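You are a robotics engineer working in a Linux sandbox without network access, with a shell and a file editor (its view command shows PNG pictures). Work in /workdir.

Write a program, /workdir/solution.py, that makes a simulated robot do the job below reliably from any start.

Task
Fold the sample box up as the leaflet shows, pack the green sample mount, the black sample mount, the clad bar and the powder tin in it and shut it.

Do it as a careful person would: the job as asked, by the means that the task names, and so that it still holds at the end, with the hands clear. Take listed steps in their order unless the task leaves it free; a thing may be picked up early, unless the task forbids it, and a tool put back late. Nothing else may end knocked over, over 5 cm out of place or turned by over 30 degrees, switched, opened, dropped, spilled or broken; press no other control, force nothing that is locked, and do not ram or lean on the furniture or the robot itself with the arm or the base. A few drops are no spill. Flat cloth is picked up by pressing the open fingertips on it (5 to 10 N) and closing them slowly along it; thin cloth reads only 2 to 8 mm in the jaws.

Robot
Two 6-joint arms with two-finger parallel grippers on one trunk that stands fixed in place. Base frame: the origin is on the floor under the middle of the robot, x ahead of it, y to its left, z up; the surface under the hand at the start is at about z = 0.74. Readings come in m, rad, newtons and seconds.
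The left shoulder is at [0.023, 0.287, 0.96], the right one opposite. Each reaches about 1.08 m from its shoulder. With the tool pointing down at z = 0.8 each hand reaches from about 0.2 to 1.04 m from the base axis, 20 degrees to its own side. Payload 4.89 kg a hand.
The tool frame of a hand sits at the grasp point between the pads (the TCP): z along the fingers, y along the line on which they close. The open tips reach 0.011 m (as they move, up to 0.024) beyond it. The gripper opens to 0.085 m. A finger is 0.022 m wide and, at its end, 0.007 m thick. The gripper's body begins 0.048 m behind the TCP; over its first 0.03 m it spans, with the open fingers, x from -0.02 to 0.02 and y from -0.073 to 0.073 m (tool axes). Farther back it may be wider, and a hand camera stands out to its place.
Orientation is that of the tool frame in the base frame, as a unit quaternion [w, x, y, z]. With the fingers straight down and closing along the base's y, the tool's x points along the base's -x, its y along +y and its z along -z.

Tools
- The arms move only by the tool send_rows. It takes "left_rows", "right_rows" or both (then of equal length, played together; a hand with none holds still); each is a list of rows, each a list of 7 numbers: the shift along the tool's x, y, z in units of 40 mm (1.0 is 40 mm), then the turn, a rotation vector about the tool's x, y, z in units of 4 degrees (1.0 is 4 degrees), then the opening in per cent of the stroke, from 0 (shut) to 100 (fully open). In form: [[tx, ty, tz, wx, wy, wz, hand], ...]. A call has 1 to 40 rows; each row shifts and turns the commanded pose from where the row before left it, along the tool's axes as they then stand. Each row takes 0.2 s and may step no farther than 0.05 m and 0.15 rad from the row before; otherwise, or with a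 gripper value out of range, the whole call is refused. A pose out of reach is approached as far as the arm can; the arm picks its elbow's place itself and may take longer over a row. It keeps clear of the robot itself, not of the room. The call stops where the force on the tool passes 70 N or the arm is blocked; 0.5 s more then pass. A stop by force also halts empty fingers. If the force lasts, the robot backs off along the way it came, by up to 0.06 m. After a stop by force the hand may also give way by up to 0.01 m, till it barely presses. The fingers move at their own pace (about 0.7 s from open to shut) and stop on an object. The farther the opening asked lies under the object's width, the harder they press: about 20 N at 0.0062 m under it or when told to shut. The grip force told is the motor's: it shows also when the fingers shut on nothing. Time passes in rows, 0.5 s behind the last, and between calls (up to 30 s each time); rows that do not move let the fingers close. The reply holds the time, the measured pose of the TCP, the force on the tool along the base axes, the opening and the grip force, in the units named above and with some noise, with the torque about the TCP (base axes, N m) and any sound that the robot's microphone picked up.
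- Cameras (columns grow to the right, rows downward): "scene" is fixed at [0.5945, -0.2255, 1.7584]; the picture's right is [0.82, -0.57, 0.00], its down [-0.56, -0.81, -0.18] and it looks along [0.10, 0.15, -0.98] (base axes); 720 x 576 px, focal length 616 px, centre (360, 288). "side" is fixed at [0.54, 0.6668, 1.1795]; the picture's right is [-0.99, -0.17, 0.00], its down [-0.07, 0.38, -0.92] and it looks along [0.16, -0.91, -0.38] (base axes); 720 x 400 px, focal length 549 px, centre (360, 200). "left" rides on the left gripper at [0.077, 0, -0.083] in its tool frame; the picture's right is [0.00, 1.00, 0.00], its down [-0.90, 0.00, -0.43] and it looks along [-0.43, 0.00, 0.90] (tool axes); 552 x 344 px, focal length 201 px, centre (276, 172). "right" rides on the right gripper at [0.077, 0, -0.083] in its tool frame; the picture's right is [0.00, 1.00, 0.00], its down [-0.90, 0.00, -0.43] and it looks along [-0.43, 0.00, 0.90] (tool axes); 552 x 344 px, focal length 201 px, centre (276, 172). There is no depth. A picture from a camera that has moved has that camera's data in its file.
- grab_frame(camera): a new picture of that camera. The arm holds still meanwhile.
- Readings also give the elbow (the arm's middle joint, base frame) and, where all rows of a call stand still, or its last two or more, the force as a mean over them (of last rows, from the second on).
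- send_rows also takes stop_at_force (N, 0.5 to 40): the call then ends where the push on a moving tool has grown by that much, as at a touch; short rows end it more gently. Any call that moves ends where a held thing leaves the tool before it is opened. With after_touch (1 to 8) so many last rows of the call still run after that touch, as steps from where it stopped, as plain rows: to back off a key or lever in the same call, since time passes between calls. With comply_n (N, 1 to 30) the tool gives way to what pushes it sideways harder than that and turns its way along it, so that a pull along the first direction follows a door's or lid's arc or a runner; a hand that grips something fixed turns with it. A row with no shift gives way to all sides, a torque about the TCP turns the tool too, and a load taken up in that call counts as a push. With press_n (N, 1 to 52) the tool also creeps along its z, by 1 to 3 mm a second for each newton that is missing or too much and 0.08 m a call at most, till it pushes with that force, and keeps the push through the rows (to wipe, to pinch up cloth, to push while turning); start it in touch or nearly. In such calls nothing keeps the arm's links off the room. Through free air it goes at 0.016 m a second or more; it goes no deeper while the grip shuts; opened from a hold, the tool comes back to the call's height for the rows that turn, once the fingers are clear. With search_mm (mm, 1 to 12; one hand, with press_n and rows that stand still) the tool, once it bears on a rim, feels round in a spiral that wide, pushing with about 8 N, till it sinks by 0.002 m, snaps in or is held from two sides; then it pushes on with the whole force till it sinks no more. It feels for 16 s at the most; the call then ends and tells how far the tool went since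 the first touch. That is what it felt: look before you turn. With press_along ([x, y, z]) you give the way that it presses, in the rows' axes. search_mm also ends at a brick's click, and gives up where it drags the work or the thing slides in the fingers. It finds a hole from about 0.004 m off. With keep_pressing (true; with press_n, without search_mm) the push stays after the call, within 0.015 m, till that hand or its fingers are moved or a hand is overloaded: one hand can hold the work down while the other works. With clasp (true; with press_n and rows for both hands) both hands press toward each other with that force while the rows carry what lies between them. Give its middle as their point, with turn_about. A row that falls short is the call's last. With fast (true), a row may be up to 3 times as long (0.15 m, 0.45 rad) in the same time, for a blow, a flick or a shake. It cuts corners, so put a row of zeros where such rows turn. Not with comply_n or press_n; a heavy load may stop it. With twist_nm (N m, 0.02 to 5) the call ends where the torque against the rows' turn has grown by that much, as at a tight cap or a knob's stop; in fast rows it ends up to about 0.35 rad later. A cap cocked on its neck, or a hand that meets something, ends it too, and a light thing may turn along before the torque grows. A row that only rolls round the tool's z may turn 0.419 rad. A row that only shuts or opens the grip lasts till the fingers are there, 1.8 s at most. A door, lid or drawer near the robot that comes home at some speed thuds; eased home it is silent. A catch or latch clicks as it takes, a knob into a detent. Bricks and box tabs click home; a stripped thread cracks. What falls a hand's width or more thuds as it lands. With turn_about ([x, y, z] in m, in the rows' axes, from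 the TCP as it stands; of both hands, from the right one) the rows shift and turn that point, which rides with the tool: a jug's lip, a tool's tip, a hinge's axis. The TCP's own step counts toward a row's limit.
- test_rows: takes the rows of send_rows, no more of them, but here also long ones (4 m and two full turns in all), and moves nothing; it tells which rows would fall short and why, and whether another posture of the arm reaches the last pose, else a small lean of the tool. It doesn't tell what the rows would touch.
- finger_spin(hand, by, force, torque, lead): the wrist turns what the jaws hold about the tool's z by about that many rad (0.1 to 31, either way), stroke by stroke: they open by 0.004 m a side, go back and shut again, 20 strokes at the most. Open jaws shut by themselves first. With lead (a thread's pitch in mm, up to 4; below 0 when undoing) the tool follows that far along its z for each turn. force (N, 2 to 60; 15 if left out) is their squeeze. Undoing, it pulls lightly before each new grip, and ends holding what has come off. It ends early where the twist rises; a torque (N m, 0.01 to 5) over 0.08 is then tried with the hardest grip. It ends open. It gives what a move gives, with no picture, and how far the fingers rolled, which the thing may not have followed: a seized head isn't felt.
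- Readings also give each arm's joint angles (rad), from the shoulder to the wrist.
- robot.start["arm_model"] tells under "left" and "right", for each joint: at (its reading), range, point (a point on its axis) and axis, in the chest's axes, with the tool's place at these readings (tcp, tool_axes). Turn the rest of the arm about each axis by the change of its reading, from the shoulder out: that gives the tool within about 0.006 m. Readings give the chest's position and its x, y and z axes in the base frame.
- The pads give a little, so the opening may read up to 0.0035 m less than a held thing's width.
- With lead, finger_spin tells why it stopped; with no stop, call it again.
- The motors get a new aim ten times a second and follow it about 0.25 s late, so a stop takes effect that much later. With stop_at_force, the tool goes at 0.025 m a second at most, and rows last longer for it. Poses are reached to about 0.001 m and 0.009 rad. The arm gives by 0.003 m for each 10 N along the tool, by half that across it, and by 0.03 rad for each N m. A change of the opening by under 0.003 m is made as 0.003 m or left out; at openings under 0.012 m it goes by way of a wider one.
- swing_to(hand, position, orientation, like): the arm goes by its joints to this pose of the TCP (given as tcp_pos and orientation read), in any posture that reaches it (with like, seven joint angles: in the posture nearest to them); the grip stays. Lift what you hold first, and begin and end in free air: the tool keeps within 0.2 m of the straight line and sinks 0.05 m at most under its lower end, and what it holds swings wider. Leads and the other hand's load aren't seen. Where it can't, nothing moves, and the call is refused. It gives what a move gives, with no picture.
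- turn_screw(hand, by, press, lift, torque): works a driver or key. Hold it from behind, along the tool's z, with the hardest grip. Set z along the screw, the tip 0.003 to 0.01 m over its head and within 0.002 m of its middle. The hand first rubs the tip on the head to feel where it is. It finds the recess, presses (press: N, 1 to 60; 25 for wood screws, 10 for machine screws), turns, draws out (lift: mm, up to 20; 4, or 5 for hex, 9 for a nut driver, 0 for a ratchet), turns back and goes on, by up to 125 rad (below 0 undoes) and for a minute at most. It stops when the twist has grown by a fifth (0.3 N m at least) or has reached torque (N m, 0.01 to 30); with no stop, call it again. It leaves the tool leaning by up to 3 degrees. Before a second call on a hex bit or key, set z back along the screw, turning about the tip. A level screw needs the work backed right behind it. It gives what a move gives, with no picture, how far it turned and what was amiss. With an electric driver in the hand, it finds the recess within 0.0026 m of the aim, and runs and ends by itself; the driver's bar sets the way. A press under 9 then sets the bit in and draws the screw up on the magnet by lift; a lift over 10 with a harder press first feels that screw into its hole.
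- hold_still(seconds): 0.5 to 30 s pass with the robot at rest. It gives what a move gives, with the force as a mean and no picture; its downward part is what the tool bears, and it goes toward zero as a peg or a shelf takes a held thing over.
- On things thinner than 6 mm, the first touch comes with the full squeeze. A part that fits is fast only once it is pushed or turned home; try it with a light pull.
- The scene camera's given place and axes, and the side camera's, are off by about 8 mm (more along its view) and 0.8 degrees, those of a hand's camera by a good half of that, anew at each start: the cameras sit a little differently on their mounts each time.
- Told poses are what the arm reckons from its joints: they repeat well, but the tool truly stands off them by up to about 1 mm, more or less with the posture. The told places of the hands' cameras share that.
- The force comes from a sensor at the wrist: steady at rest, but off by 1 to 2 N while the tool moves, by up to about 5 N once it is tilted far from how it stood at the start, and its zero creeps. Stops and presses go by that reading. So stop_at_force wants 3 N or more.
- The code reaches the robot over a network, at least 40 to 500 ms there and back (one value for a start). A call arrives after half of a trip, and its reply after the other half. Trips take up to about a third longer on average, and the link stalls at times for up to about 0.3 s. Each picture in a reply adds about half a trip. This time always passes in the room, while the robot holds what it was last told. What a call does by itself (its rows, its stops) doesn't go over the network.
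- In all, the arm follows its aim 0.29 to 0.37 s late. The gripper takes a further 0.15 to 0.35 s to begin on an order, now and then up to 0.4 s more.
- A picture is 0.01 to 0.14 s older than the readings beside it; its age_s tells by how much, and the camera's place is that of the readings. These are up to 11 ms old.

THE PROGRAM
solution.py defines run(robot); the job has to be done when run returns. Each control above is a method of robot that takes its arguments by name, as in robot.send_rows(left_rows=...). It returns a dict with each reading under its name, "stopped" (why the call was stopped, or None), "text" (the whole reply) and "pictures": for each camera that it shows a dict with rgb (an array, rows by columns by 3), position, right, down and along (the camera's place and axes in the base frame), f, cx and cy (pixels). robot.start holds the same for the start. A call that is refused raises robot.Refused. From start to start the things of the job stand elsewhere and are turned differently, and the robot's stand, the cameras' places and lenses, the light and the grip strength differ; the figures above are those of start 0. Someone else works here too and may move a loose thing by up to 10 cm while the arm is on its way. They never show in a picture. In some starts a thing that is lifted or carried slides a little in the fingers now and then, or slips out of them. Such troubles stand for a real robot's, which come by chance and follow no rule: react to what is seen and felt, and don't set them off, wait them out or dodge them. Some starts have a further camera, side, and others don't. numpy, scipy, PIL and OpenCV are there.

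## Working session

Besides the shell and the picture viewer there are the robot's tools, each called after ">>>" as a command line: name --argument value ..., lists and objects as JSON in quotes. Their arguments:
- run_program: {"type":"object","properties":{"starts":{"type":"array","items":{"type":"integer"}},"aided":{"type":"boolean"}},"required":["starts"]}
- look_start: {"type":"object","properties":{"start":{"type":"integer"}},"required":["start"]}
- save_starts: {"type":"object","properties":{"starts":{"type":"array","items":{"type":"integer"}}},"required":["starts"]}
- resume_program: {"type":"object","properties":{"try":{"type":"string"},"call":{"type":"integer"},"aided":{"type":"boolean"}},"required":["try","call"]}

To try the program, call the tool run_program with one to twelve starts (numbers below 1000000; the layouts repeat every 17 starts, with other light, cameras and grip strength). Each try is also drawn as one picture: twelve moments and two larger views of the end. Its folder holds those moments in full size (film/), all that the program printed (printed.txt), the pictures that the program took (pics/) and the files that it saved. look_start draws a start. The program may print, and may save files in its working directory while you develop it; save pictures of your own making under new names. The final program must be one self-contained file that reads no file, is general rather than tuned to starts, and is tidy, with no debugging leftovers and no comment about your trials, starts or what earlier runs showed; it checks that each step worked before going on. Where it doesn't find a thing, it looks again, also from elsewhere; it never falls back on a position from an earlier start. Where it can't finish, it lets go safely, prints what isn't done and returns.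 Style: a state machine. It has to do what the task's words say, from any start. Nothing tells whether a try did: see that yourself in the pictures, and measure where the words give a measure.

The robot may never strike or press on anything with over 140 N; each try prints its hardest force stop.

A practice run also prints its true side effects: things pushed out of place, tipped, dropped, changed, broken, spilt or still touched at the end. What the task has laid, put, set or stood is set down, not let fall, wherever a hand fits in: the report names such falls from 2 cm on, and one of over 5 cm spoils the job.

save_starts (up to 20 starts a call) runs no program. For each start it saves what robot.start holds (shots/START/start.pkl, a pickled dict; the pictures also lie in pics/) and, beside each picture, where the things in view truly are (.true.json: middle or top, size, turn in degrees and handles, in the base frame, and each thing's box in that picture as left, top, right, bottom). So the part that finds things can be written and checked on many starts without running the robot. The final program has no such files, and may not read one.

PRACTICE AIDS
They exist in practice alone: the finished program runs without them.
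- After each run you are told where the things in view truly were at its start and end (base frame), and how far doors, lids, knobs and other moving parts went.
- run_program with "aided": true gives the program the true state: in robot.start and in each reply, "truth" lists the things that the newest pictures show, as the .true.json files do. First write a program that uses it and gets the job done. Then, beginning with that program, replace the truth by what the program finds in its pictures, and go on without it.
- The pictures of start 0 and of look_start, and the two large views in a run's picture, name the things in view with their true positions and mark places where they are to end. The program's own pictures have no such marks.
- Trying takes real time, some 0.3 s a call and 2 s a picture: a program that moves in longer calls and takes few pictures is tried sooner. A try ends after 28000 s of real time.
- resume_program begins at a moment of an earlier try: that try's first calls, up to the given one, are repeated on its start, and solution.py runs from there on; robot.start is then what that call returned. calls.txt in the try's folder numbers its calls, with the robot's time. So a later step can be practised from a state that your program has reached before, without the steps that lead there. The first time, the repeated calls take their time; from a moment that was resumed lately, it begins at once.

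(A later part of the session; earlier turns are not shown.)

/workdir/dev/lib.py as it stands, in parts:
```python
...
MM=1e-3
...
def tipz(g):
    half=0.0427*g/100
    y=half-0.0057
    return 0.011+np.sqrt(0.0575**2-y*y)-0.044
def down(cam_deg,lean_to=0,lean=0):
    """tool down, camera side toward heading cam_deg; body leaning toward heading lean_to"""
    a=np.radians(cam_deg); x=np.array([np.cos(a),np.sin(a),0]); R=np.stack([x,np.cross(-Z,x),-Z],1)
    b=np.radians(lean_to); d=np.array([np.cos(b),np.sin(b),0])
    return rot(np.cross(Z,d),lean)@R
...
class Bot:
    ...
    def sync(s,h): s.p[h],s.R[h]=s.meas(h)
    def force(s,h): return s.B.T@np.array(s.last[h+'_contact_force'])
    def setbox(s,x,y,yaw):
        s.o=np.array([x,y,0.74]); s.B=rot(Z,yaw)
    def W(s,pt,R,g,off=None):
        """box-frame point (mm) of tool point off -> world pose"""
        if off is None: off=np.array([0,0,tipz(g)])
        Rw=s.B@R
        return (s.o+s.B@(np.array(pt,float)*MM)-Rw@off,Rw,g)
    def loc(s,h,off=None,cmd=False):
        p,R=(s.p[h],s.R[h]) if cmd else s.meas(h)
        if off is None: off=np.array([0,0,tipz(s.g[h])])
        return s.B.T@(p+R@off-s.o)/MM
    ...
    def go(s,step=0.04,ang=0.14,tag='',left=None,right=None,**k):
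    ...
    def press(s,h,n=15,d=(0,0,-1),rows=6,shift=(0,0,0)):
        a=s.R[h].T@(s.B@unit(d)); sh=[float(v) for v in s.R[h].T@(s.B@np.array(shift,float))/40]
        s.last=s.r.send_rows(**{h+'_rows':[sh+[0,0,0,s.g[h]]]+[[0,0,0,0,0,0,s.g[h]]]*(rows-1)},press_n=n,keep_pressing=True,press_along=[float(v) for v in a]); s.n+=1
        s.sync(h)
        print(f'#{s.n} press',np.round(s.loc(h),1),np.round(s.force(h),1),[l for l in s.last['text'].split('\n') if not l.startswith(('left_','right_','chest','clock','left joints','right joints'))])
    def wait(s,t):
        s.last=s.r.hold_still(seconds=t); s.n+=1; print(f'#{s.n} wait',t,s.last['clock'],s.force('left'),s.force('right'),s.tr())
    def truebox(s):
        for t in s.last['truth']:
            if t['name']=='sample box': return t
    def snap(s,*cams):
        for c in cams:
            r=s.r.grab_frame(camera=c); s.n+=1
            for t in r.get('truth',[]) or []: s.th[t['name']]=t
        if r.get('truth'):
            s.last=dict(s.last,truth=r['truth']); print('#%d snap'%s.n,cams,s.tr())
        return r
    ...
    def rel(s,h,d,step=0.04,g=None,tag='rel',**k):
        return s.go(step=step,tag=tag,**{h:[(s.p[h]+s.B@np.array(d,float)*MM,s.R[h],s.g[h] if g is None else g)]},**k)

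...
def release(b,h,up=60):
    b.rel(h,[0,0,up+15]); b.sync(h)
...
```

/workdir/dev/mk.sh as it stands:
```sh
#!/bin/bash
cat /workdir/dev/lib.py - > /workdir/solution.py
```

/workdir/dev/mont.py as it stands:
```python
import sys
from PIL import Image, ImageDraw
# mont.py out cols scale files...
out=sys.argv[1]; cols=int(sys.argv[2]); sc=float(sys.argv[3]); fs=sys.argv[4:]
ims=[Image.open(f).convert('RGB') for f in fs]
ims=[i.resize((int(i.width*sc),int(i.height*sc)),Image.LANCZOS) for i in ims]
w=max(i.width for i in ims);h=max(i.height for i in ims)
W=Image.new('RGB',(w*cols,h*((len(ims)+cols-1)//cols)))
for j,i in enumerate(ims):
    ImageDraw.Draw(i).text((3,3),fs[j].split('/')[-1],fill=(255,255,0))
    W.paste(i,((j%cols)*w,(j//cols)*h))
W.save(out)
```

```bash
cd /workdir; python3 - <<'E'
import cv2,glob,numpy as np
fs=sorted(glob.glob('runs/002_start8/pics/*_right.png'))
ims=[cv2.imread(f) for f in fs]
print(len(fs))
im=cv2.imread('shots/8/pics/000_scene.png')
c=cv2.resize(im[30:280,390:700],None,fx=3.2,fy=3.2,interpolation=cv2.INTER_CUBIC)
cv2.imwrite('/tmp/leaf.png',c)
E
python3 dev/mont.py /tmp/m.png 2 1.0 runs/002_start8/pics/0{19,24,29,34}_right.png
```

```text
17
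```

View /tmp/m.png

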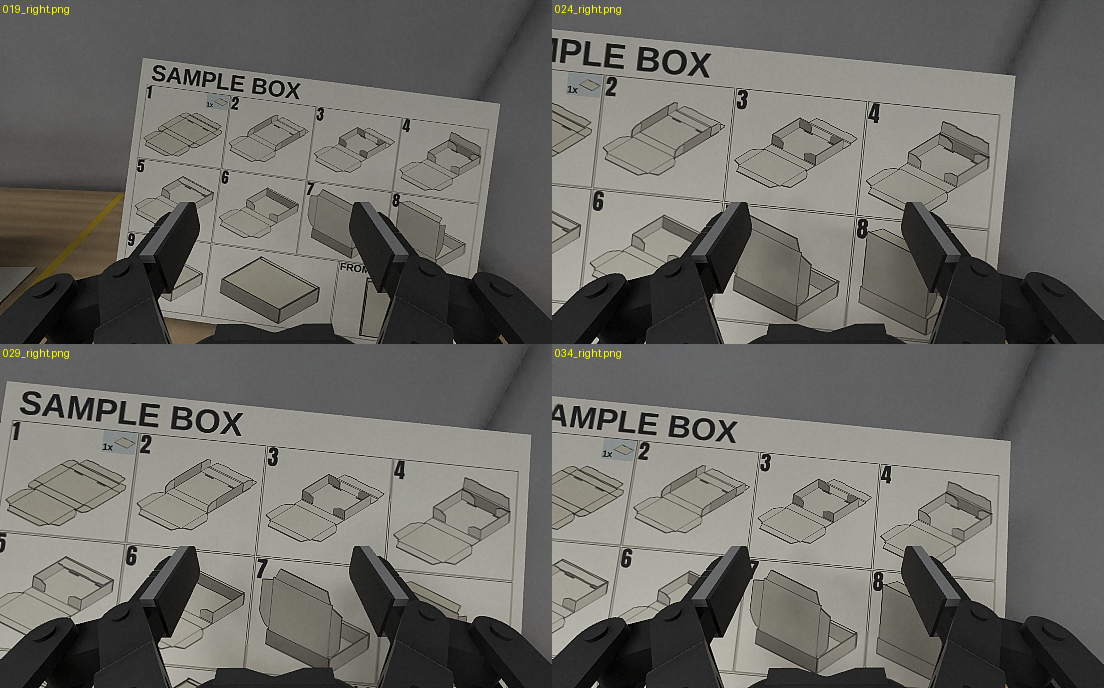

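```bash
cd /workdir; cat >> dev/lib.py <<'E'
FRONT=np.array([0.011,0,tipz(0)])
def lidpt(b,bw,l,d,lean,y=-35,ov=0):
    a=np.radians(bw); t=np.radians(bw+l); n=np.radians(lean)
    x=76.5+39*np.cos(a)+d*np.cos(t)+1.5*np.sin(t)-ov*np.sin(n); z=1.5+39*np.sin(a)+d*np.sin(t)-1.5*np.cos(t)-ov*np.cos(n)
    return b.W([x,y,z],down(180,0,lean),0,FRONT)
E
dev/mk.sh <<'E'
def run(robot):
    b=Bot(robot); b.setbox(0.539,-0.139,16)
    b.snap('scene'); print(b.truebox())
    b.go(right=[b.W([265,-35,130],down(180,0,5),0,FRONT),b.W([260,-35,45],down(180,0,5),0,FRONT)])
    for bw,l,d,lean,ov in [(4,23,141,5,20),(12,28,141,8,20),(17,38,141,14,20),(20,50,141,20,20),(21,58,120,25,0),(30,52,90,27,0),(40,46,60,28,0),(50,42,40,25,0),(65,38,25,20,0),(80,35,15,12,0),(92,33,8,8,0)]:
        b.go(tag=str((bw,l,d)),right=[8,lidpt(b,bw,l,d,lean,ov=ov)])
    b.snap('scene','side')
    b.wait(7)
    b.go(right=[10,lidpt(b,70,30,10,15),lidpt(b,45,30,10,25),lidpt(b,40,25,10,28),20,lidpt(b,40,25,150,28)])
    b.snap('scene','side')
E
```

```text
(no output)
```

>>> resume_program --try "024_start8" --call 245 --aided true

```text
start 8: the program ran to its end; ended at 586 s after 19 calls; force stops 1, the hardest at 80 N; side effects: lab box is still touched; picture: runs/025_start8/film.png
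truly, at the start (base frame, m): sample box middle [0.57, -0.135, 0.741], turned -77.0 degrees; green sample mount middle [0.594, 0.137, 0.75], turned -100.0 degrees; sample box inside top [0.572, -0.135, 0.743], turned -77.0 degrees; black sample mount middle [0.541, 0.054, 0.75], turned -107.0 degrees; clad bar middle [0.534, -0.432, 0.749], turned -110.0 degrees; powder tin middle [0.74, -0.37, 0.752], turned -47.0 degrees; outer cone middle [0.63, 0.315, 0.876], turned -90.0 degrees; sample box right front ear middle [0.501, -0.265, 0.741], turned to 0.0 degrees (shut 90.0, open 0.0); union nut middle [0.63, 0.315, 0.839], turned -90.0 degrees; sample box inner wall middle [0.432, -0.167, 0.741], turned to 0.0 degrees (shut 90.0, open 0.0); sample box right side middle [0.596, -0.243, 0.741], turned to 0.0 degrees (shut 90.0, open 0.0); sample box wall top middle [0.454, -0.162, 0.741], turned to 0.0 degrees (shut 90.0, open 0.0); sample box front wall middle [0.476, -0.157, 0.741], turned to -0.0 degrees (shut 90.0, open 0.0); sample box left side middle [0.545, -0.027, 0.741], turned to 0.0 degrees (shut 90.0, open 0.0); sample box left back ear middle [0.638, -0.005, 0.741], turned to 0.0 degrees (shut 90.0, open 0.0); scrap tray middle [0.71, 0.16, 0.752], turned -90.0 degrees
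truly, at the end (base frame, m): sample box middle [0.524, -0.142, 0.741], turned -79.0 degrees; green sample mount middle [0.594, 0.137, 0.75], turned -100.0 degrees; sample box inside top [0.526, -0.141, 0.743], turned -79.0 degrees; black sample mount middle [0.541, 0.054, 0.75], turned -107.0 degrees; clad bar middle [0.534, -0.432, 0.749], turned -110.0 degrees; powder tin middle [0.74, -0.37, 0.752], turned -47.0 degrees; sample box inner wall middle [0.456, -0.155, 0.762], turned to 92.8 degrees (shut 90.0, open 0.0); sample box wall top middle [0.452, -0.156, 0.781], turned to 86.1 degrees (shut 90.0, open 0.0); sample box lid flap middle [0.709, -0.106, 0.869], turned to 93.4 degrees (shut 90.0, open 0.0); sample box front wall middle [0.449, -0.156, 0.761], turned to 89.2 degrees (shut 90.0, open 0.0); sample box left side middle [0.507, -0.052, 0.761], turned to 89.4 degrees (shut 90.0, open 0.0); sample box left back ear middle [0.582, -0.06, 0.761], turned to 93.0 degrees (shut 90.0, open 0.0); sample box lid middle [0.68, -0.111, 0.803], turned to 46.7 degrees (shut 90.0, open 0.0); sample box right side middle [0.542, -0.232, 0.761], turned to 88.6 degrees (shut 90.0, open 0.0); sample box back wall middle [0.619, -0.123, 0.744], turned to 6.5 degrees (shut 90.0, open 0.0); sample box right lid wing middle [0.687, -0.202, 0.814], turned to 75.2 degrees (shut 90.0, open 0.0)
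truly, parts that move: sample box right front ear turns from 90 (shut) to 0 (open) degrees: 0 at the start, 0 to 0 on the way, 0 at the end; sample box inner wall turns from 90 (shut) to 0 (open) degrees: 0 at the start, 0 to 98.7 on the way, 92.8 at the end; sample box right side turns from 90 (shut) to 0 (open) degrees: 0 at the start, 0 to 89.6 on the way, 88.6 at the end; sample box wall top turns from 90 (shut) to 0 (open) degrees: 0 at the start, 0 to 86.1 on the way, 86.1 at the end; sample box front wall turns from 90 (shut) to 0 (open) degrees: -0 at the start, -0 to 89.3 on the way, 89.2 at the end; sample box left side turns from 90 (shut) to 0 (open) degrees: 0 at the start, 0 to 89.5 on the way, 89.4 at the end; sample box left back ear turns from 90 (shut) to 0 (open) degrees: 0 at the start, 0 to 95.9 on the way, 93 at the end; sample box lid turns from 90 (shut) to 0 (open) degrees: 0.4 at the start, 0.1 to 92.9 on the way, 46.7 at the end
#1 snap ('scene',) T [-1.  0.  1.] -74 0 bw:4 fw:89 iw:93 l:23 lbe:93 lf:94 ls:90 rlw:80 rs:90 wt:86
{'name': 'sample box', 'centre': [0.538, -0.139, 0.741], 'size': [0.183, 0.153, 0.003], 'yaw': -74.0, 'tilt': 0, 'foot_top_z': [0.74, 0.743]}
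#2  | l F [ 0  0 44] | r tip [270.6 -34.9  43.9] e [-0.4 -0.  -0.2] 0.3 F [0.4 0.1 0.8] o 0.0/22 T 
#3 (4, 23, 141) | l F [ 0  0 44] | r tip [251.1 -34.8  46.6] e [0.1 0.2 0.6] 0.2 F [ 1.4 -0.5  1.6] o 0.0/21 T [-1.  0.  1.] -75 0 l:24
#4 (12, 28, 141) | l F [ 0  0 44] | r tip [232.2 -34.7  77.6] e [ 0.5  0.3 -0.1] 0.1 F [1.1 0.3 0.9] o 0.0/16 T bw:8 l:33
#5 (17, 38, 141) | l F [ 0  0 44] | r tip [202.3 -34.5 105.9] e [0.7 0.5 0.4] 0.2 F [0.7 0.2 1.1] o 0.0/16 T bw:12 l:44
#6 (20, 50, 141) | l F [ 0  0 45] | r tip [166.6 -34.7 124.3] e [0.3 0.2 0.1] 0.0 F [ 0.6 -1.   0.6] o 0.0/21 T bw:16 l:54
#7 (21, 58, 120) | l F [ 0  0 44] | r tip [147.5 -35.  128.6] e [0.2 0.1 0.3] 0.3 F [ 1.2 -0.1  1.1] o 0.0/16 T bw:17 l:62
#8 (30, 52, 90) | l F [ 0  0 44] | r tip [134.1 -34.8 105.3] e [-0.   0.3  0.4] 0.2 F [1.8 0.5 1.8] o 0.0/19 T l:68 llw:93 rbe:91
#9 (40, 46, 60) | l F [ 0  0 44] | r tip [122.5 -35.1  81.5] e [ 0.7 -0.   0.4] 0.2 F [1.6 0.7 1.3] o 0.0/16 T bw:16 l:75
#10 (50, 42, 40) | l F [ 0  0 44] | r tip [111.6 -34.9  67.4] e [-0.1  0.2  0.6] 0.1 F [ 2.5 -0.2  2.2] o 0.0/16 T l:86
#11 (65, 38, 25) | l F [ 0  0 44] | r tip [105.5 -35.2  64.1] e [ 6.  -0.1  6.5] 0.9 F [16.3 -1.2 10.6] o 0.0/16 T l:93 rlw:79
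#12 (80, 35, 15) | l F [-5  0 45] | r tip [101.8 -36.9  66.3] e [12.  -1.8 14.6] 1.9 F [30.  -3.7 23.8] o 0.0/16 T [-3. -0.  1.] -75 0 bw:17 l:92 lbe:96 rlw:77
#13 (92, 33, 8) | l F [-1  1  4] | r tip [ 95.8 -38.7  64.4] e [12.7 -3.4 18.1] 1.2 F [ 1.6 -0.9  1.1] o 0.0/22 stops so far: 1, the hardest at 80 N stopped in row 4 (right hand): the force on the tool passed  T [-12.   1.   1.] -78 0 l:90 lbe:95 lf:93 rlw:75
#15 snap ('scene', 'side') T bw:16 l:87 lbe:93
#16 wait 7 581.1 [-0.082   0.4396  1.8   ] [ 1.1394 -0.7428  1.6   ] T ls:89
#17  | r tip [183.1 -34.8 158.3] e [2.3 0.2 1.5] 0.3 F [0.3 0.5 0.9] o 0.0/22 stops so far: 1, the hardest at 80 N T [-15.   1.   1.] -79 0 bw:6 l:47 rs:89
#19 snap ('scene', 'side') T
```

```bash
cd /workdir; ls runs/025_start8/pics; python3 dev/mont.py /tmp/m.png 2 0.8 $(ls runs/025_start8/pics/*side.png | tail -2)
```

```text
303_side.json
303_side.png
304_scene.json
304_scene.png
317_scene.json
317_scene.png
318_side.json
318_side.png
321_scene.json
321_scene.png
322_side.json
322_side.png
```

View /tmp/m.png

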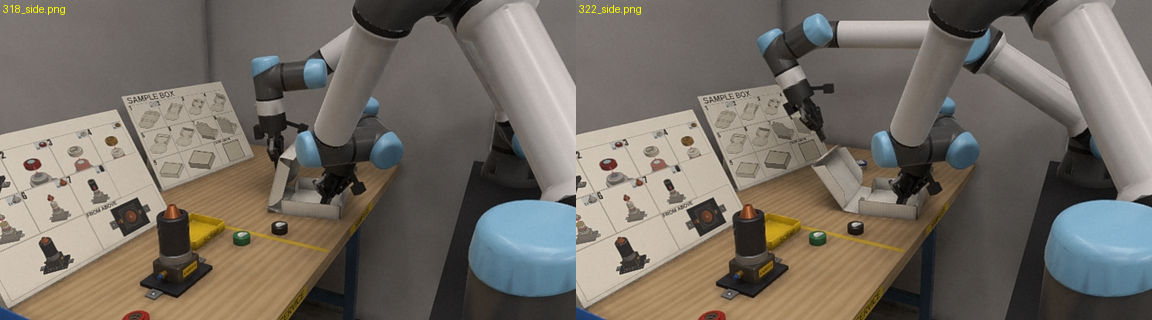

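```bash
cd /workdir; dev/mk.sh <<'E'
def run(robot):
    b=Bot(robot); b.setbox(0.538,-0.139,15.7)
    b.snap('scene'); print(b.truebox())
    G=np.array([0,0,tipz(0)-0.010])
    def P(th,g,up=0,r=180-76.5):
        a=np.radians(th); n=20.5+up
        return b.W([76.5+r*np.cos(a)-n*np.sin(a),-90,1.5+r*np.sin(a)+n*np.cos(a)],down(180,0,30-th*80/94),g,G)
    b.go(right=[b.W([272,-35,110],down(180),0),P(0,35,70)])
    b.go(right=[P(0,35,30),10,P(0,35)])
    b.go(right=[P(0,0)]*5)
    for th in (10,20,40,60,75,88,94):
        t0=th-10
        b.go(tag=str(th),right=[8,P(th,0,r=104.5)])
    b.snap('scene','side')
    b.wait(7)
    b.go(right=[8]+[P(t,0) for t in (85,75,65,56)])
    b.go(right=[P(56,35)]*4+[P(56,35,60)])
    b.snap('scene','side')
E
```

```text
(no output)
```

>>> resume_program --try "024_start8" --call 226 --aided true

```text
start 8: the program ran to its end; ended at 549 s after 18 calls; force stops 0; side effects: lab box is still touched; lab box roll is still touched; picture: runs/026_start8/film.png
truly, at the start (base frame, m): sample box middle [0.57, -0.135, 0.741], turned -77.0 degrees; green sample mount middle [0.594, 0.137, 0.75], turned -100.0 degrees; sample box inside top [0.572, -0.135, 0.743], turned -77.0 degrees; black sample mount middle [0.541, 0.054, 0.75], turned -107.0 degrees; clad bar middle [0.534, -0.432, 0.749], turned -110.0 degrees; powder tin middle [0.74, -0.37, 0.752], turned -47.0 degrees; outer cone middle [0.63, 0.315, 0.876], turned -90.0 degrees; sample box right front ear middle [0.501, -0.265, 0.741], turned to 0.0 degrees (shut 90.0, open 0.0); union nut middle [0.63, 0.315, 0.839], turned -90.0 degrees; sample box inner wall middle [0.432, -0.167, 0.741], turned to 0.0 degrees (shut 90.0, open 0.0);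 sample box right side middle [0.596, -0.243, 0.741], turned to 0.0 degrees (shut 90.0, open 0.0); sample box wall top middle [0.454, -0.162, 0.741], turned to 0.0 degrees (shut 90.0, open 0.0); sample box front wall middle [0.476, -0.157, 0.741], turned to -0.0 degrees (shut 90.0, open 0.0); sample box left side middle [0.545, -0.027, 0.741], turned to 0.0 degrees (shut 90.0, open 0.0); sample box left back ear middle [0.638, -0.005, 0.741], turned to 0.0 degrees (shut 90.0, open 0.0); scrap tray middle [0.71, 0.16, 0.752], turned -90.0 degrees
truly, at the end (base frame, m): sample box middle [0.538, -0.14, 0.741], turned -75.0 degrees; green sample mount middle [0.594, 0.137, 0.75], turned -100.0 degrees; sample box inside top [0.54, -0.139, 0.743], turned -75.0 degrees; black sample mount middle [0.541, 0.054, 0.75], turned -107.0 degrees; clad bar middle [0.534, -0.432, 0.749], turned -110.0 degrees; powder tin middle [0.74, -0.37, 0.752], turned -47.0 degrees; sample box inner wall middle [0.471, -0.157, 0.762], turned to 92.9 degrees (shut 90.0, open 0.0); sample box wall top middle [0.467, -0.158, 0.781], turned to 86.0 degrees (shut 90.0, open 0.0); sample box front wall middle [0.464, -0.159, 0.761], turned to 89.1 degrees (shut 90.0, open 0.0); sample box left side middle [0.515, -0.051, 0.761], turned to 89.5 degrees (shut 90.0, open 0.0); sample box right lid wing middle [0.701, -0.187, 0.832], turned to 89.2 degrees (shut 90.0, open 0.0); sample box left back ear middle [0.591, -0.054, 0.761], turned to 92.6 degrees (shut 90.0, open 0.0); sample box right back ear middle [0.626, -0.189, 0.761], turned to 91.7 degrees (shut 90.0, open 0.0); sample box back wall middle [0.626, -0.117, 0.755], turned to 45.0 degrees (shut 90.0, open 0.0); sample box right side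 middle [0.561, -0.228, 0.761], turned to 89.5 degrees (shut 90.0, open 0.0); sample box lid middle [0.688, -0.101, 0.82], turned to 0.4 degrees (shut 90.0, open 0.0)
truly, parts that move: sample box right front ear turns from 90 (shut) to 0 (open) degrees: 0 at the start, 0 to 0 on the way, 0 at the end; sample box inner wall turns from 90 (shut) to 0 (open) degrees: 0 at the start, 0 to 98.7 on the way, 92.9 at the end; sample box right side turns from 90 (shut) to 0 (open) degrees: 0 at the start, 0 to 89.6 on the way, 89.5 at the end; sample box wall top turns from 90 (shut) to 0 (open) degrees: 0 at the start, 0 to 86 on the way, 86 at the end; sample box front wall turns from 90 (shut) to 0 (open) degrees: -0 at the start, -0 to 89.3 on the way, 89.1 at the end; sample box left side turns from 90 (shut) to 0 (open) degrees: 0 at the start, 0 to 89.5 on the way, 89.5 at the end; sample box left back ear turns from 90 (shut) to 0 (open) degrees: 0 at the start, 0 to 92.7 on the way, 92.6 at the end; sample box lid turns from 90 (shut) to 0 (open) degrees: 0.4 at the start, -5 to 5.6 on the way, 0.4 at the end
#1 snap ('scene',) T [1. 1. 1.] -74 0 fw:89 iw:93 lbe:93 lf:94 ls:90 rlw:80 rs:90 wt:86
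{'name': 'sample box', 'centre': [0.539, -0.138, 0.741], 'size': [0.183, 0.153, 0.003], 'yaw': -74.0, 'tilt': 0, 'foot_top_z': [0.74, 0.743]}
#2  | l F [ 0  0 44] | r tip [175.6 -89.5  83.6] e [ 0.2  0.3 -0.1] 0.6 F [-0.   0.3  1.7] o 30.5/0 T rbe:91
#3  | l F [ 0  0 44] | r tip [175.4 -89.2  14.3] e [0.1 0.6 0.6] 0.5 F [-0.5  0.2  2.1] o 30.5/0 T lf:94
#4  | l F [ 0 -1 44] | r tip [174.7 -87.9  12.5] e [-0.4  1.9 -0.8] 0.6 F [-1.7  3.8  1.6] o 3.2/21 T [ 1. -0.  1.] -75 0 rlw:89
#5 10 | l F [ 1  0 44] | r tip [171.7 -88.3  27.5] e [-0.6  1.6 -3. ] 0.4 F [-2.5  3.8 -3.7] o 3.2/21 T bw:10 l:-1
#6 20 | l F [ 0  0 44] | r tip [165.3 -88.5  44.9] e [-0.2  1.3 -1.9] 0.5 F [-1.5  2.7 -5.7] o 2.7/21 T [ 1. -0.  2.] -75 0 bw:20 l:-2
#7 40 | l F [-1 -1 45] | r tip [144.1 -89.5  73.8] e [-0.2  0.4 -0.7] 0.7 F [-0.5  1.9 -7.1] o 2.7/21 T [ 1. -1.  2.] -75 0 bw:41 l:-3
#8 60 | l F [ 0 -1 44] | r tip [115.8 -89.5  92.1] e [ 1.   0.4 -0.9] 0.5 F [ 1.9 -0.  -5.9] o 2.7/21 T bw:61 l:-4
#9 75 | l F [ 0 -2 44] | r tip [ 90.8 -89.8  99.6] e [1.2 0.2 0. ] 0.6 F [ 2.9 -0.1 -5.7] o 2.7/21 T [-0. -1.  2.] -75 0 bw:76 l:-5
#10 88 | l F [ 0 -2 44] | r tip [ 68.5 -90.  100.6] e [1.7 0.1 0.9] 0.6 F [ 4.8 -1.5 -3. ] o 2.7/20 T [-0. -1.  1.] -76 0 rs:90
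#11 94 | l F [-1 -2 43] | r tip [ 58.4 -90.4  99.4] e [ 1.8 -0.3  1.3] 0.7 F [ 6.3 -2.7 -2.5] o 2.7/21 T [-1. -2.  1.] -76 0 l:1 rbe:92
#13 snap ('scene', 'side') T 
#14 wait 7 541.7 [-1.4888 -1.9707 43.6   ] [ 3.9262 -2.6617 -1.3   ] T 
#15  | l F [ 0 -2 43] | r tip [118.6 -89.9  89.3] e [-1.5  0.1  0.2] 0.7 F [-4.3 -2.7 -0.9] o 3.2/21 T [-0. -1.  1.] -76 0 bw:53 l:6
#16  | l F [ 0 -2 44] | r tip [ 70.9 -89.9 122.9] e [ 0.3 -0.1 -0.4] 0.4 F [ 0.2 -1.4  0.7] o 30.0/0 T [-0. -1.  1.] -75 0 bw:45 rs:90
#18 snap ('scene', 'side') T
```

```bash
cd /workdir; dev/mk.sh <<'E'
def run(robot):
    b=Bot(robot); b.setbox(0.538,-0.140,15)
    release(b,'left',90)
    b.snap('scene'); print(b.truebox())
    R=down(180,180,20); BACK=np.array([-0.011,0,tipz(0)])
    b.go(left=[b.W([-71,45,100],R,0,BACK),b.W([-71,45,52],R,0,BACK)],right=[b.W([70,-89,200],down(180),0),b.W([250,-35,200],down(180),0),lidpt(b,40,0,141,10,ov=25)])
    b.press('left',15)
    b.snap('scene')
    for bw,l,d,lean,ov in [(50,0,141,10,25),(65,0,141,10,25),(80,0,141,10,25),(90,5,116,10,0),(90,20,100,5,0),(90,40,100,0,0),(90,55,100,0,0),(90,65,100,0,0),(90,72,100,0,0),(90,78,100,0,0),(90,84,100,0,0),(90,90,100,0,0),(90,92,100,0,0)]:
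        b.go(tag=str((bw,l,d)),right=[8,lidpt(b,bw,l,d,lean,ov=ov)])
    b.snap('scene','side')
    b.wait(7)
    b.rel('right',[0,0,80],step=0.008)
    b.snap('scene','side')
    release(b,'left',60)
    b.wait(5)
    b.snap('scene','side')
E
```

```text
(no output)
```

>>> resume_program --try "026_start8" --call 244 --aided true

```text
start 8: the program ran to its end; ended at 602 s after 28 calls; force stops 0; side effects: lab box lid is still touched; picture: runs/027_start8/film.png
truly, at the start (base frame, m): sample box middle [0.57, -0.135, 0.741], turned -77.0 degrees; green sample mount middle [0.594, 0.137, 0.75], turned -100.0 degrees; sample box inside top [0.572, -0.135, 0.743], turned -77.0 degrees; black sample mount middle [0.541, 0.054, 0.75], turned -107.0 degrees; clad bar middle [0.534, -0.432, 0.749], turned -110.0 degrees; powder tin middle [0.74, -0.37, 0.752], turned -47.0 degrees; outer cone middle [0.63, 0.315, 0.876], turned -90.0 degrees; sample box right front ear middle [0.501, -0.265, 0.741], turned to 0.0 degrees (shut 90.0, open 0.0); union nut middle [0.63, 0.315, 0.839], turned -90.0 degrees; sample box inner wall middle [0.432, -0.167, 0.741], turned to 0.0 degrees (shut 90.0, open 0.0); sample box right side middle [0.596, -0.243, 0.741], turned to 0.0 degrees (shut 90.0, open 0.0); sample box wall top middle [0.454, -0.162, 0.741], turned to 0.0 degrees (shut 90.0, open 0.0); sample box front wall middle [0.476, -0.157, 0.741], turned to -0.0 degrees (shut 90.0, open 0.0); sample box left side middle [0.545, -0.027, 0.741], turned to 0.0 degrees (shut 90.0, open 0.0); sample box left back ear middle [0.638, -0.005, 0.741], turned to 0.0 degrees (shut 90.0, open 0.0); scrap tray middle [0.71, 0.16, 0.752], turned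 -90.0 degrees
truly, at the end (base frame, m): sample box middle [0.536, -0.14, 0.741], turned -76.0 degrees; green sample mount middle [0.594, 0.137, 0.75], turned -100.0 degrees; sample box inside top [0.538, -0.139, 0.743], turned -76.0 degrees; black sample mount middle [0.541, 0.054, 0.75], turned -107.0 degrees; clad bar middle [0.534, -0.432, 0.749], turned -110.0 degrees; powder tin middle [0.74, -0.37, 0.752], turned -47.0 degrees; sample box lid flap middle [0.496, -0.15, 0.849], turned to 92.3 degrees (shut 90.0, open 0.0); sample box lid middle [0.561, -0.134, 0.821], turned to 65.8 degrees (shut 90.0, open 0.0); sample box right lid wing middle [0.572, -0.221, 0.811], turned to 89.2 degrees (shut 90.0, open 0.0); sample box wall top middle [0.465, -0.157, 0.78], turned to 94.1 degrees (shut 90.0, open 0.0); sample box left front ear middle [0.449, -0.092, 0.761], turned to 89.5 degrees (shut 90.0, open 0.0); sample box front wall middle [0.462, -0.158, 0.761], turned to 89.3 degrees (shut 90.0, open 0.0); sample box inner wall middle [0.469, -0.156, 0.761], turned to 84.9 degrees (shut 90.0, open 0.0); sample box left lid wing middle [0.53, -0.052, 0.811], turned to 92.0 degrees (shut 90.0, open 0.0); sample box right side middle [0.558, -0.229, 0.761], turned to 89.8 degrees (shut 90.0, open 0.0); sample box left side middle [0.514, -0.051, 0.761], turned to 89.8 degrees (shut 90.0, open 0.0)
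truly, parts that move: sample box right front ear turns from 90 (shut) to 0 (open) degrees: 0 at the start, 0 to 0 on the way, 0 at the end; sample box inner wall turns from 90 (shut) to 0 (open) degrees: 0 at the start, 0 to 93 on the way, 84.9 at the end; sample box right side turns from 90 (shut) to 0 (open) degrees: 0 at the start, 0 to 89.8 on the way, 89.8 at the end; sample box wall top turns from 90 (shut) to 0 (open) degrees: 0 at the start, 0 to 95.4 on the way, 94.1 at the end; sample box front wall turns from 90 (shut) to 0 (open) degrees: -0 at the start, -0 to 89.4 on the way, 89.3 at the end; sample box left side turns from 90 (shut) to 0 (open) degrees: 0 at the start, 0 to 89.8 on the way, 89.8 at the end; sample box left back ear turns from 90 (shut) to 0 (open) degrees: 0 at the start, 0 to 92.6 on the way, 92.6 at the end; sample box left front ear turns from 90 (shut) to 0 (open) degrees: 89.5 at the start, 89.5 to 89.5 on the way, 89.5 at the end
.4 F [ 0.  -0.3 -0.1] o 0.0/21 | r tip [222.3 -36.   89.8] e [ 0.4 -0.8  0.3] 0.4 F [ 0.1 -0.3  1.5] o 0.0/21 T lf:94 llw:93
#4 press [-80.4  44.2  39.4] [-0.7  1.  14.3] []
#5 snap ('scene',) T 
#6 (50, 0, 141) | l F [ 0  1 14] | r tip [199.6 -35.7 113.4] e [-0.4 -0.5  1.6] 0.5 F [ 0.5 -0.5  0.4] o 0.0/21 T 
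#7 (65, 0, 141) | l F [-1  1 14] | r tip [160.3 -35.4 138.6] e [-0.2 -0.2  1.2] 0.4 F [ 0.2 -0.3  1.4] o 0.0/16 T [0. 1. 2.] -76 0 l:2
#8 (80, 0, 141) | l F [-2  1 14] | r tip [114.8 -35.1 152.9] e [-1.  0.  1.] 0.5 F [ 0.5 -0.5  1.4] o 0.0/21 T [0. 1. 2.] -76 1 bw:76 l:4
#9 (90, 5, 116) | l F [-2  1 14] | r tip [ 78.4 -35.  155.3] e [-0.4  0.2  1.1] 0.5 F [ 1.1 -0.2  0.7] o 0.0/16 T bw:89 l:6
#10 (90, 20, 100) | l F [-1  0 14] | r tip [ 54.4 -35.3 135.6] e [-0.4 -0.3  1.6] 0.4 F [1.2 0.9 1.5] o 0.0/16 T [0. 1. 2.] -76 0 l:18 rbe:92
#11 (90, 40, 100) | l F [-2  1 14] | r tip [ 23.9 -34.9 119.9] e [-0.5  0.2  1.8] 0.4 F [ 0.7 -1.   1.7] o 0.0/16 T [0. 1. 2.] -76 1 l:38
#12 (90, 55, 100) | l F [-1  0 14] | r tip [  6.1 -34.6 101. ] e [-0.4  0.5  1.9] 0.4 F [ 1.  -0.3  1.6] o 0.0/15 T [0. 1. 2.] -76 0 l:53 rs:90
#13 (90, 65, 100) | l F [-1  0 14] | r tip [ -2.4 -34.9  85.9] e [0.  0.3 1.8] 0.4 F [ 1.2 -0.6  1.6] o 0.0/16 T l:63
#14 (90, 72, 100) | l F [-1  0 14] | r tip [ -8.  -35.   74.5] e [-0.8  0.2  1.7] 0.4 F [0.7 0.2 1.8] o 0.0/16 T l:70
#15 (90, 78, 100) | l F [ 0  0 14] | r tip [-10.2 -35.3  64.7] e [-0.2 -0.1  1.9] 0.4 F [ 0.1 -0.4  1.5] o 0.0/16 T [0. 1. 1.] -76 0 l:76
#16 (90, 84, 100) | l F [-1  1 16] | r tip [ -9.5 -35.3  62. ] e [ 2.1 -0.1  9.5] 0.7 F [ 2.4 -2.3 20.9] o 0.0/16 T iw:92 l:79 lf:91 rbe:92 wt:87
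#17 (90, 90, 100) | l F [ 0  0 15] | r tip [ -7.4 -35.4  61.1] e [ 4.8 -0.3 19.1] 0.8 F [ 6.4 -1.9 41.2] o 0.0/16 T iw:86 l:83 lf:86 rbe:89 wt:94
#18 (90, 92, 100) | l F [ 1  0 15] | r tip [ -7.4 -35.5  60.8] e [ 4.9 -0.4 22.3] 0.5 F [ 8.  -1.6 58.2] o 0.0/16 right hand out of reach, approached as far as the arm can: r T iw:85 wt:95
#20 snap ('scene', 'side') T ls:90
#21 wait 7 589.6 [-0.3864  0.1035 14.7   ] [ 7.0323 -1.5737 58.2   ] T [-1.  1.  1.] -76 0 lf:85 llw:92
#22 rel | l F [-2  2 16] | r tip [-13.2 -34.5 116.2] e [ -5.4   0.9 -24.6] 0.7 F [-0.2 -0.7  1.4] o 0.0/16 T l:66 lf:92 rbe:90
#24 snap ('scene', 'side') T 
#25 rel | l tip [-81.1  44.5 106.4] e [-0.4  0.3 -7.9] 0.5 F [ 0.2 -0.1 -0.7] o 0.0/22 T [-2.  1.  1.] -76 0 wt:94
#26 wait 5 600.7 [ 0.2639 -0.1742 -1.1   ] [ 0.1414 -0.2449  2.6   ] T 
#28 snap ('scene', 'side') T
```

```bash
cd /workdir; cat >> dev/lib.py <<'E'
def show(b,*names):
    for t in b.last['truth']:
        if any(t['name'].endswith(n) for n in names): print('   ',t['name'][11:],np.round(b.B.T@(np.array(t['centre'])-b.o)/MM),t.get('now'),np.round(b.B.T@(np.array(t.get('pivot',b.o))-b.o)/MM))
E
dev/mk.sh <<'E'
def run(robot):
    b=Bot(robot); b.setbox(0.537,-0.139,14)
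    b.snap('scene'); print(b.truebox()); show(b,'flap','lid','inner wall','top','back wall')
    for bw,l,d,lean,ov in [(83,75,100,0,0),(83,82,100,0,0),(83,87,100,0,0),(83,91,100,0,0),(86,91,100,0,0),(90,89,100,0,0),(91,91,100,0,0)]:
        b.go(tag=str((bw,l,d)),right=[8,lidpt(b,bw,l,d,lean,ov=ov)]); show(b,'flap','lid')
        if b.force('right')[2]>15: break
    b.snap('scene','side')
    b.wait(7)
    b.rel('right',[0,0,10],step=0.004)
    b.rel('right',[0,0,80],step=0.008)
    b.snap('scene','side')
    release(b,'left',60)
    b.wait(5)
    b.snap('scene','side')
E
```

```text
(no output)
```

>>> resume_program --try "027_start8" --call 257 --aided true

```text
start 8: the program ran to its end; ended at 602 s after 16 calls; force stops 0; side effects: lab box lid is still touched; picture: runs/028_start8/film.png
truly, at the start (base frame, m): sample box middle [0.57, -0.135, 0.741], turned -77.0 degrees; green sample mount middle [0.594, 0.137, 0.75], turned -100.0 degrees; sample box inside top [0.572, -0.135, 0.743], turned -77.0 degrees; black sample mount middle [0.541, 0.054, 0.75], turned -107.0 degrees; clad bar middle [0.534, -0.432, 0.749], turned -110.0 degrees; powder tin middle [0.74, -0.37, 0.752], turned -47.0 degrees; outer cone middle [0.63, 0.315, 0.876], turned -90.0 degrees; sample box right front ear middle [0.501, -0.265, 0.741], turned to 0.0 degrees (shut 90.0, open 0.0); union nut middle [0.63, 0.315, 0.839], turned -90.0 degrees; sample box inner wall middle [0.432, -0.167, 0.741], turned to 0.0 degrees (shut 90.0, open 0.0); sample box right side middle [0.596, -0.243, 0.741], turned to 0.0 degrees (shut 90.0, open 0.0); sample box wall top middle [0.454, -0.162, 0.741], turned to 0.0 degrees (shut 90.0, open 0.0); sample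 box front wall middle [0.476, -0.157, 0.741], turned to -0.0 degrees (shut 90.0, open 0.0); sample box left side middle [0.545, -0.027, 0.741], turned to 0.0 degrees (shut 90.0, open 0.0); sample box left back ear middle [0.638, -0.005, 0.741], turned to 0.0 degrees (shut 90.0, open 0.0); scrap tray middle [0.71, 0.16, 0.752], turned -90.0 degrees
truly, at the end (base frame, m): sample box middle [0.538, -0.139, 0.741], turned -76.0 degrees; green sample mount middle [0.594, 0.137, 0.75], turned -100.0 degrees; sample box inside top [0.54, -0.139, 0.743], turned -76.0 degrees; black sample mount middle [0.541, 0.054, 0.75], turned -107.0 degrees; clad bar middle [0.534, -0.432, 0.749], turned -110.0 degrees; powder tin middle [0.74, -0.37, 0.752], turned -47.0 degrees; sample box lid flap middle [0.517, -0.145, 0.87], turned to 92.8 degrees (shut 90.0, open 0.0); sample box lid middle [0.575, -0.13, 0.83], turned to 61.9 degrees (shut 90.0, open 0.0); sample box wall top middle [0.467, -0.157, 0.781], turned to 90.2 degrees (shut 90.0, open 0.0); sample box right lid wing middle [0.585, -0.217, 0.822], turned to 89.2 degrees (shut 90.0, open 0.0); sample box left front ear middle [0.45, -0.092, 0.761], turned to 89.5 degrees (shut 90.0, open 0.0); sample box front wall middle [0.463, -0.158, 0.761], turned to 89.2 degrees (shut 90.0, open 0.0); sample box inner wall middle [0.47, -0.156, 0.761], turned to 88.8 degrees (shut 90.0, open 0.0); sample box left lid wing middle [0.542, -0.049, 0.822], turned to 92.6 degrees (shut 90.0, open 0.0); sample box left side middle [0.515, -0.05, 0.761], turned to 89.4 degrees (shut 90.0, open 0.0); sample box right side middle [0.561, -0.228, 0.761], turned to 89.5 degrees (shut 90.0, open 0.0)
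truly, parts that move: sample box right front ear turns from 90 (shut) to 0 (open) degrees: 0 at the start, 0 to 0 on the way, 0 at the end; sample box inner wall turns from 90 (shut) to 0 (open) degrees: 0 at the start, 0 to 92.9 on the way, 88.8 at the end; sample box right side turns from 90 (shut) to 0 (open) degrees: 0 at the start, 0 to 89.5 on the way, 89.5 at the end; sample box wall top turns from 90 (shut) to 0 (open) degrees: 0 at the start, 0 to 90.2 on the way, 90.2 at the end; sample box front wall turns from 90 (shut) to 0 (open) degrees: -0 at the start, -0 to 89.3 on the way, 89.2 at the end; sample box left side turns from 90 (shut) to 0 (open) degrees: 0 at the start, 0 to 89.5 on the way, 89.4 at the end; sample box left back ear turns from 90 (shut) to 0 (open) degrees: 0 at the start, 0 to 92.6 on the way, 92.6 at the end; sample box left front ear turns from 90 (shut) to 0 (open) degrees: 89.5 at the start, 89.5 to 89.5 on the way, 89.5 at the end
#1 snap ('scene',) T [ 1. -0.  2.] -76 0 fw:89 iw:93 l:63 lf:94 lfe:90 llw:93 ls:90 rlw:89 rs:90 wt:86
{'name': 'sample box', 'centre': [0.538, -0.139, 0.742], 'size': [0.183, 0.153, 0.003], 'yaw': -76.0, 'tilt': 0, 'foot_top_z': [0.74, 0.743]}
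    wall top [-72.  -1.  41.] 86.0 [-76.  -1.  40.]
    lid [12.  0. 72.] 63.0 [77.  0. 41.]
    lid flap [-57.  -1.  90.] 93.5 [-52.  -1. 104.]
    inner wall [-69.  -0.  22.] 92.9 [-69.  -1.  41.]
#2 (83, 75, 100) | l F [-1  0 14] | r tip [ -0.6 -35.3  79.4] e [-0.7 -0.3  0.3] 0.2 F [-0.4 -0.   1.7] o 0.0/16 T [ 1. -0.  1.] -76 0 l:66
    lid [11. -1. 69.] 66.2 [77.  0. 40.]
    lid flap [-60.  -1.  82.] 93.5 [-55.  -1.  97.]
#3 (83, 82, 100) | l F [-1  0 14] | r tip [ -4.4 -34.9  67.4] e [-0.4  0.  -0.2] 0.2 F [0.6 0.6 2.4] o 0.0/16 T l:74 rbe:92
    lid [ 8.  0. 60.] 73.6 [77.  0. 41.]
    lid flap [-64.  -1.  64.] 93.5 [-61.  -0.  79.]
#4 (83, 87, 100) | l F [-1  1 16] | r tip [ -5.6 -35.1  61.7] e [ 0.4 -0.2  2.6] 0.2 F [-0.7  0.5  7.7] o 0.0/16 T l:77 lf:93
    lid [ 7. -1. 56.] 77.2 [77.  0. 40.]
    lid flap [-65.  -0.  56.] 93.2 [-62.  -1.  71.]
#5 (83, 91, 100) | l F [ 0  1 16] | r tip [ -4.9 -35.3  61. ] e [ 2.1 -0.2  8.8] 0.3 F [ 1.8 -2.  23.4] o 0.0/16 T iw:90 l:78 lf:92 wt:88
    lid [ 7. -1. 56.] 78.1 [77.  0. 40.]
    lid flap [-65.  -0.  55.] 92.2 [-62.  -1.  70.]
#7 snap ('scene', 'side') T wt:89
#8 wait 7 588.2 [-0.6069  0.8727 15.6   ] [ 2.0387 -2.1573 22.9   ] T iw:89 lf:91 wt:90
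#9 rel | l F [-1  1 16] | r tip [ -7.4 -34.7  62.2] e [-0.4  0.3  0. ] 0.1 F [ 1.8 -1.1  4.1] o 0.0/16 T l:77 lf:93
#10 rel | l F [-1  1 14] | r tip [ -8.  -35.2 141.9] e [-0.9 -0.2 -0.3] 0.1 F [-0.2 -0.1  0.8] o 0.0/16 T l:61 ls:89
#12 snap ('scene', 'side') T 
#13 rel | l tip [-81.1  42.  106.2] e [-0.5  0.6 -8.1] 0.6 F [ 0.3 -0.3 -1.1] o 0.0/21 T l:62
#14 wait 5 600.9 [ 0.2911 -0.0726 -0.7   ] [-0.3153 -0.0245  0.9   ] T 
#16 snap ('scene', 'side') T
```

```bash
cd /workdir; dev/mk.sh <<'E'
def run(robot):
    b=Bot(robot); b.setbox(0.537,-0.139,14)
    R=down(180,180,20); BACK=np.array([-0.011,0,tipz(0)])
    b.snap('scene')
    b.rel('left',[0,0,8],step=0.004); b.sync('left')
    b.go(left=[3,b.W([-74,45,56],R,0,BACK),b.W([-62,45,54],R,0,BACK)]); show(b,'flap','lid'); print(b.loc('left',BACK))
    b.go(right=[3,lidpt(b,90,80,100,0)]); show(b,'flap','lid')
    b.go(left=[5,b.W([-85,45,60],R,0,BACK)]); show(b,'flap','lid')
    for l in (84,87,90,91.5):
        b.go(tag=str(l),right=[3,lidpt(b,90,l,100,0)]); show(b,'flap','lid')
        if b.force('right')[2]>15: break
    b.snap('scene','side')
    b.wait(7)
    b.rel('right',[0,0,10],step=0.004)
    b.rel('right',[0,0,80],step=0.008)
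    b.snap('scene','side')
    b.wait(5)
    b.snap('scene','side')
E
```

```text
(no output)
```

>>> resume_program --try "028_start8" --call 260 --aided true

```text
start 8: the program ran to its end; ended at 612 s after 19 calls; force stops 0; side effects: lab box lid is still touched; picture: runs/029_start8/film.png
truly, at the start (base frame, m): sample box middle [0.57, -0.135, 0.741], turned -77.0 degrees; green sample mount middle [0.594, 0.137, 0.75], turned -100.0 degrees; sample box inside top [0.572, -0.135, 0.743], turned -77.0 degrees; black sample mount middle [0.541, 0.054, 0.75], turned -107.0 degrees; clad bar middle [0.534, -0.432, 0.749], turned -110.0 degrees; powder tin middle [0.74, -0.37, 0.752], turned -47.0 degrees; outer cone middle [0.63, 0.315, 0.876], turned -90.0 degrees; sample box right front ear middle [0.501, -0.265, 0.741], turned to 0.0 degrees (shut 90.0, open 0.0); union nut middle [0.63, 0.315, 0.839], turned -90.0 degrees; sample box inner wall middle [0.432, -0.167, 0.741], turned to 0.0 degrees (shut 90.0, open 0.0); sample box right side middle [0.596, -0.243, 0.741], turned to 0.0 degrees (shut 90.0, open 0.0); sample box wall top middle [0.454, -0.162, 0.741], turned to 0.0 degrees (shut 90.0, open 0.0); sample box front wall middle [0.476, -0.157, 0.741], turned to -0.0 degrees (shut 90.0, open 0.0); sample box left side middle [0.545, -0.027, 0.741], turned to 0.0 degrees (shut 90.0, open 0.0); sample box left back ear middle [0.638, -0.005, 0.741], turned to 0.0 degrees (shut 90.0, open 0.0); scrap tray middle [0.71, 0.16, 0.752], turned -90.0 degrees
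truly, at the end (base frame, m): sample box middle [0.537, -0.142, 0.741], turned -80.0 degrees; green sample mount middle [0.594, 0.137, 0.75], turned -100.0 degrees; sample box inside top [0.538, -0.142, 0.743], turned -80.0 degrees; black sample mount middle [0.541, 0.054, 0.75], turned -107.0 degrees; clad bar middle [0.534, -0.432, 0.749], turned -110.0 degrees; powder tin middle [0.74, -0.37, 0.752], turned -47.0 degrees; sample box lid flap middle [0.504, -0.147, 0.858], turned to 93.5 degrees (shut 90.0, open 0.0); sample box wall top middle [0.464, -0.154, 0.781], turned to 86.0 degrees (shut 90.0, open 0.0); sample box front wall middle [0.461, -0.155, 0.761], turned to 89.2 degrees (shut 90.0, open 0.0); sample box inner wall middle [0.468, -0.154, 0.762], turned to 92.9 degrees (shut 90.0, open 0.0); sample box lid middle [0.567, -0.137, 0.825], turned to 64.1 degrees (shut 90.0, open 0.0); sample box right lid wing middle [0.57, -0.225, 0.816], turned to 89.2 degrees (shut 90.0, open 0.0); sample box left side middle [0.521, -0.052, 0.761], turned to 89.4 degrees (shut 90.0, open 0.0); sample box left lid wing middle [0.542, -0.054, 0.816], turned to 92.5 degrees (shut 90.0, open 0.0); sample box right side middle [0.552, -0.232, 0.761], turned to 89.4 degrees (shut 90.0, open 0.0); sample box right back ear middle [0.621, -0.198, 0.761], turned to 88.8 degrees (shut 90.0, open 0.0)
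truly, parts that move: sample box right front ear turns from 90 (shut) to 0 (open) degrees: 0 at the start, 0 to 0 on the way, 0 at the end; sample box inner wall turns from 90 (shut) to 0 (open) degrees: 0 at the start, 0 to 92.9 on the way, 92.9 at the end; sample box right side turns from 90 (shut) to 0 (open) degrees: 0 at the start, 0 to 89.5 on the way, 89.4 at the end; sample box wall top turns from 90 (shut) to 0 (open) degrees: 0 at the start, 0 to 86 on the way, 86 at the end; sample box front wall turns from 90 (shut) to 0 (open) degrees: -0 at the start, -0 to 89.3 on the way, 89.2 at the end; sample box left side turns from 90 (shut) to 0 (open) degrees: 0 at the start, 0 to 89.5 on the way, 89.4 at the end; sample box left back ear turns from 90 (shut) to 0 (open) degrees: 0 at the start, 0 to 0 on the way, 0 at the end; sample box lid turns from 90 (shut) to 0 (open) degrees: 63 at the start, 63 to 91.1 on the way, 64.1 at the end
#1 snap ('scene',) T [ 1. -0.  1.] -76 0 fw:89 iw:93 l:74 lf:94 llw:93 ls:90 rbe:92 rlw:89 rs:90 wt:86
#2 rel | l tip [-81.2  42.1  39.7] e [-0.6  0.7 -7.6] 0.7 F [ 0.  -0.4  0.1] o 0.0/21 T 
#3  | l tip [-72.5  45.1  50.6] e [-0.2  0.1  0.4] 0.1 F [-1.   0.2 -0.8] o 0.0/21 T [ 4. -2.  1.] -77 0 lf:96
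    lid [10. -1. 59.] 74.0 [80. -3. 40.]
    lid flap [-61.  -0.  63.] 96.5 [-59.   0.  78.]
[-62.1902  45.0473  54.3897]
#4  | r tip [-10.5 -34.8  59.6] e [0.2 0.1 0.2] 0.2 F [ 0.6 -0.6  2.6] o 0.0/16 T [ 1. -2.  1.] -80 0 bw:91 l:79
    lid [ 8. -3. 54.] 78.8 [78. -7. 40.]
    lid flap [-64.   1.  51.] 95.5 [-62.   2.  67.]
#5  | l tip [-95.   44.9  56.3] e [ 0.3 -0.1  0. ] 0.2 F [ 0.4 -0.5 -0.8] o 0.0/20 T 
    lid [ 8. -3. 54.] 78.8 [78. -7. 40.]
    lid flap [-64.   1.  51.] 95.5 [-62.   2.  67.]
#6 84 | r tip [-11.6 -34.9  52.3] e [ 0.2  0.1 -0.2] 0.2 F [ 0.6 -0.   1.7] o 0.0/16 T l:83 lf:95
    lid [ 7. -3. 48.] 83.1 [78. -7. 40.]
    lid flap [-65.   2.  41.] 94.7 [-65.   2.  56.]
#7 87 | r tip [-11.7 -34.9  47.3] e [0.6 0.1 0.1] 0.2 F [-0.9 -0.6  2.2] o 0.0/16 T l:86 lf:94
    lid [ 7. -3. 45.] 85.9 [78. -7. 40.]
    lid flap [-65.   2.  34.] 93.5 [-65.   2.  49.]
#8 90 | r tip [-12.7 -35.1  41.9] e [-0.2 -0.2 -0.1] 0.2 F [-0.5 -0.3  2.1] o 0.0/16 T l:89
    lid [ 5. -3. 41.] 89.1 [76. -8. 40.]
    lid flap [-65.   2.  26.] 93.5 [-65.   2.  41.]
#9 91.5 | r tip [-12.6 -35.2  39.4] e [-0.1 -0.2  0. ] 0.2 F [0.1 0.2 2.4] o 0.0/16 T l:91
    lid [ 5. -3. 38.] 91.1 [77. -8. 40.]
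    lid flap [-65.   2.  21.] 93.5 [-65.   2.  36.]
#11 snap ('scene', 'side') T 
#12 wait 7 599.7 [ 0.7037 -0.4846 -0.5   ] [0.4365 0.0973 2.1   ] T 
#13 rel | r tip [-12.5 -35.1  49.2] e [ 0.  -0.1 -0.2] 0.2 F [ 0.5 -0.2  0.9] o 0.0/16 T bw:90 l:86
#14 rel | r tip [-12.9 -34.8 129.3] e [-0.4  0.2 -0.1] 0.2 F [ 0.8 -0.3  0.6] o 0.0/21 T [-1. -3.  1.] -80 0 l:64 ls:89 rbe:89 rs:89
#16 snap ('scene', 'side') T 
#17 wait 5 611.1 [ 0.8004 -0.0965 -0.7   ] [ 0.7762 -0.1935  0.9   ] T llw:92
#19 snap ('scene', 'side') T
```

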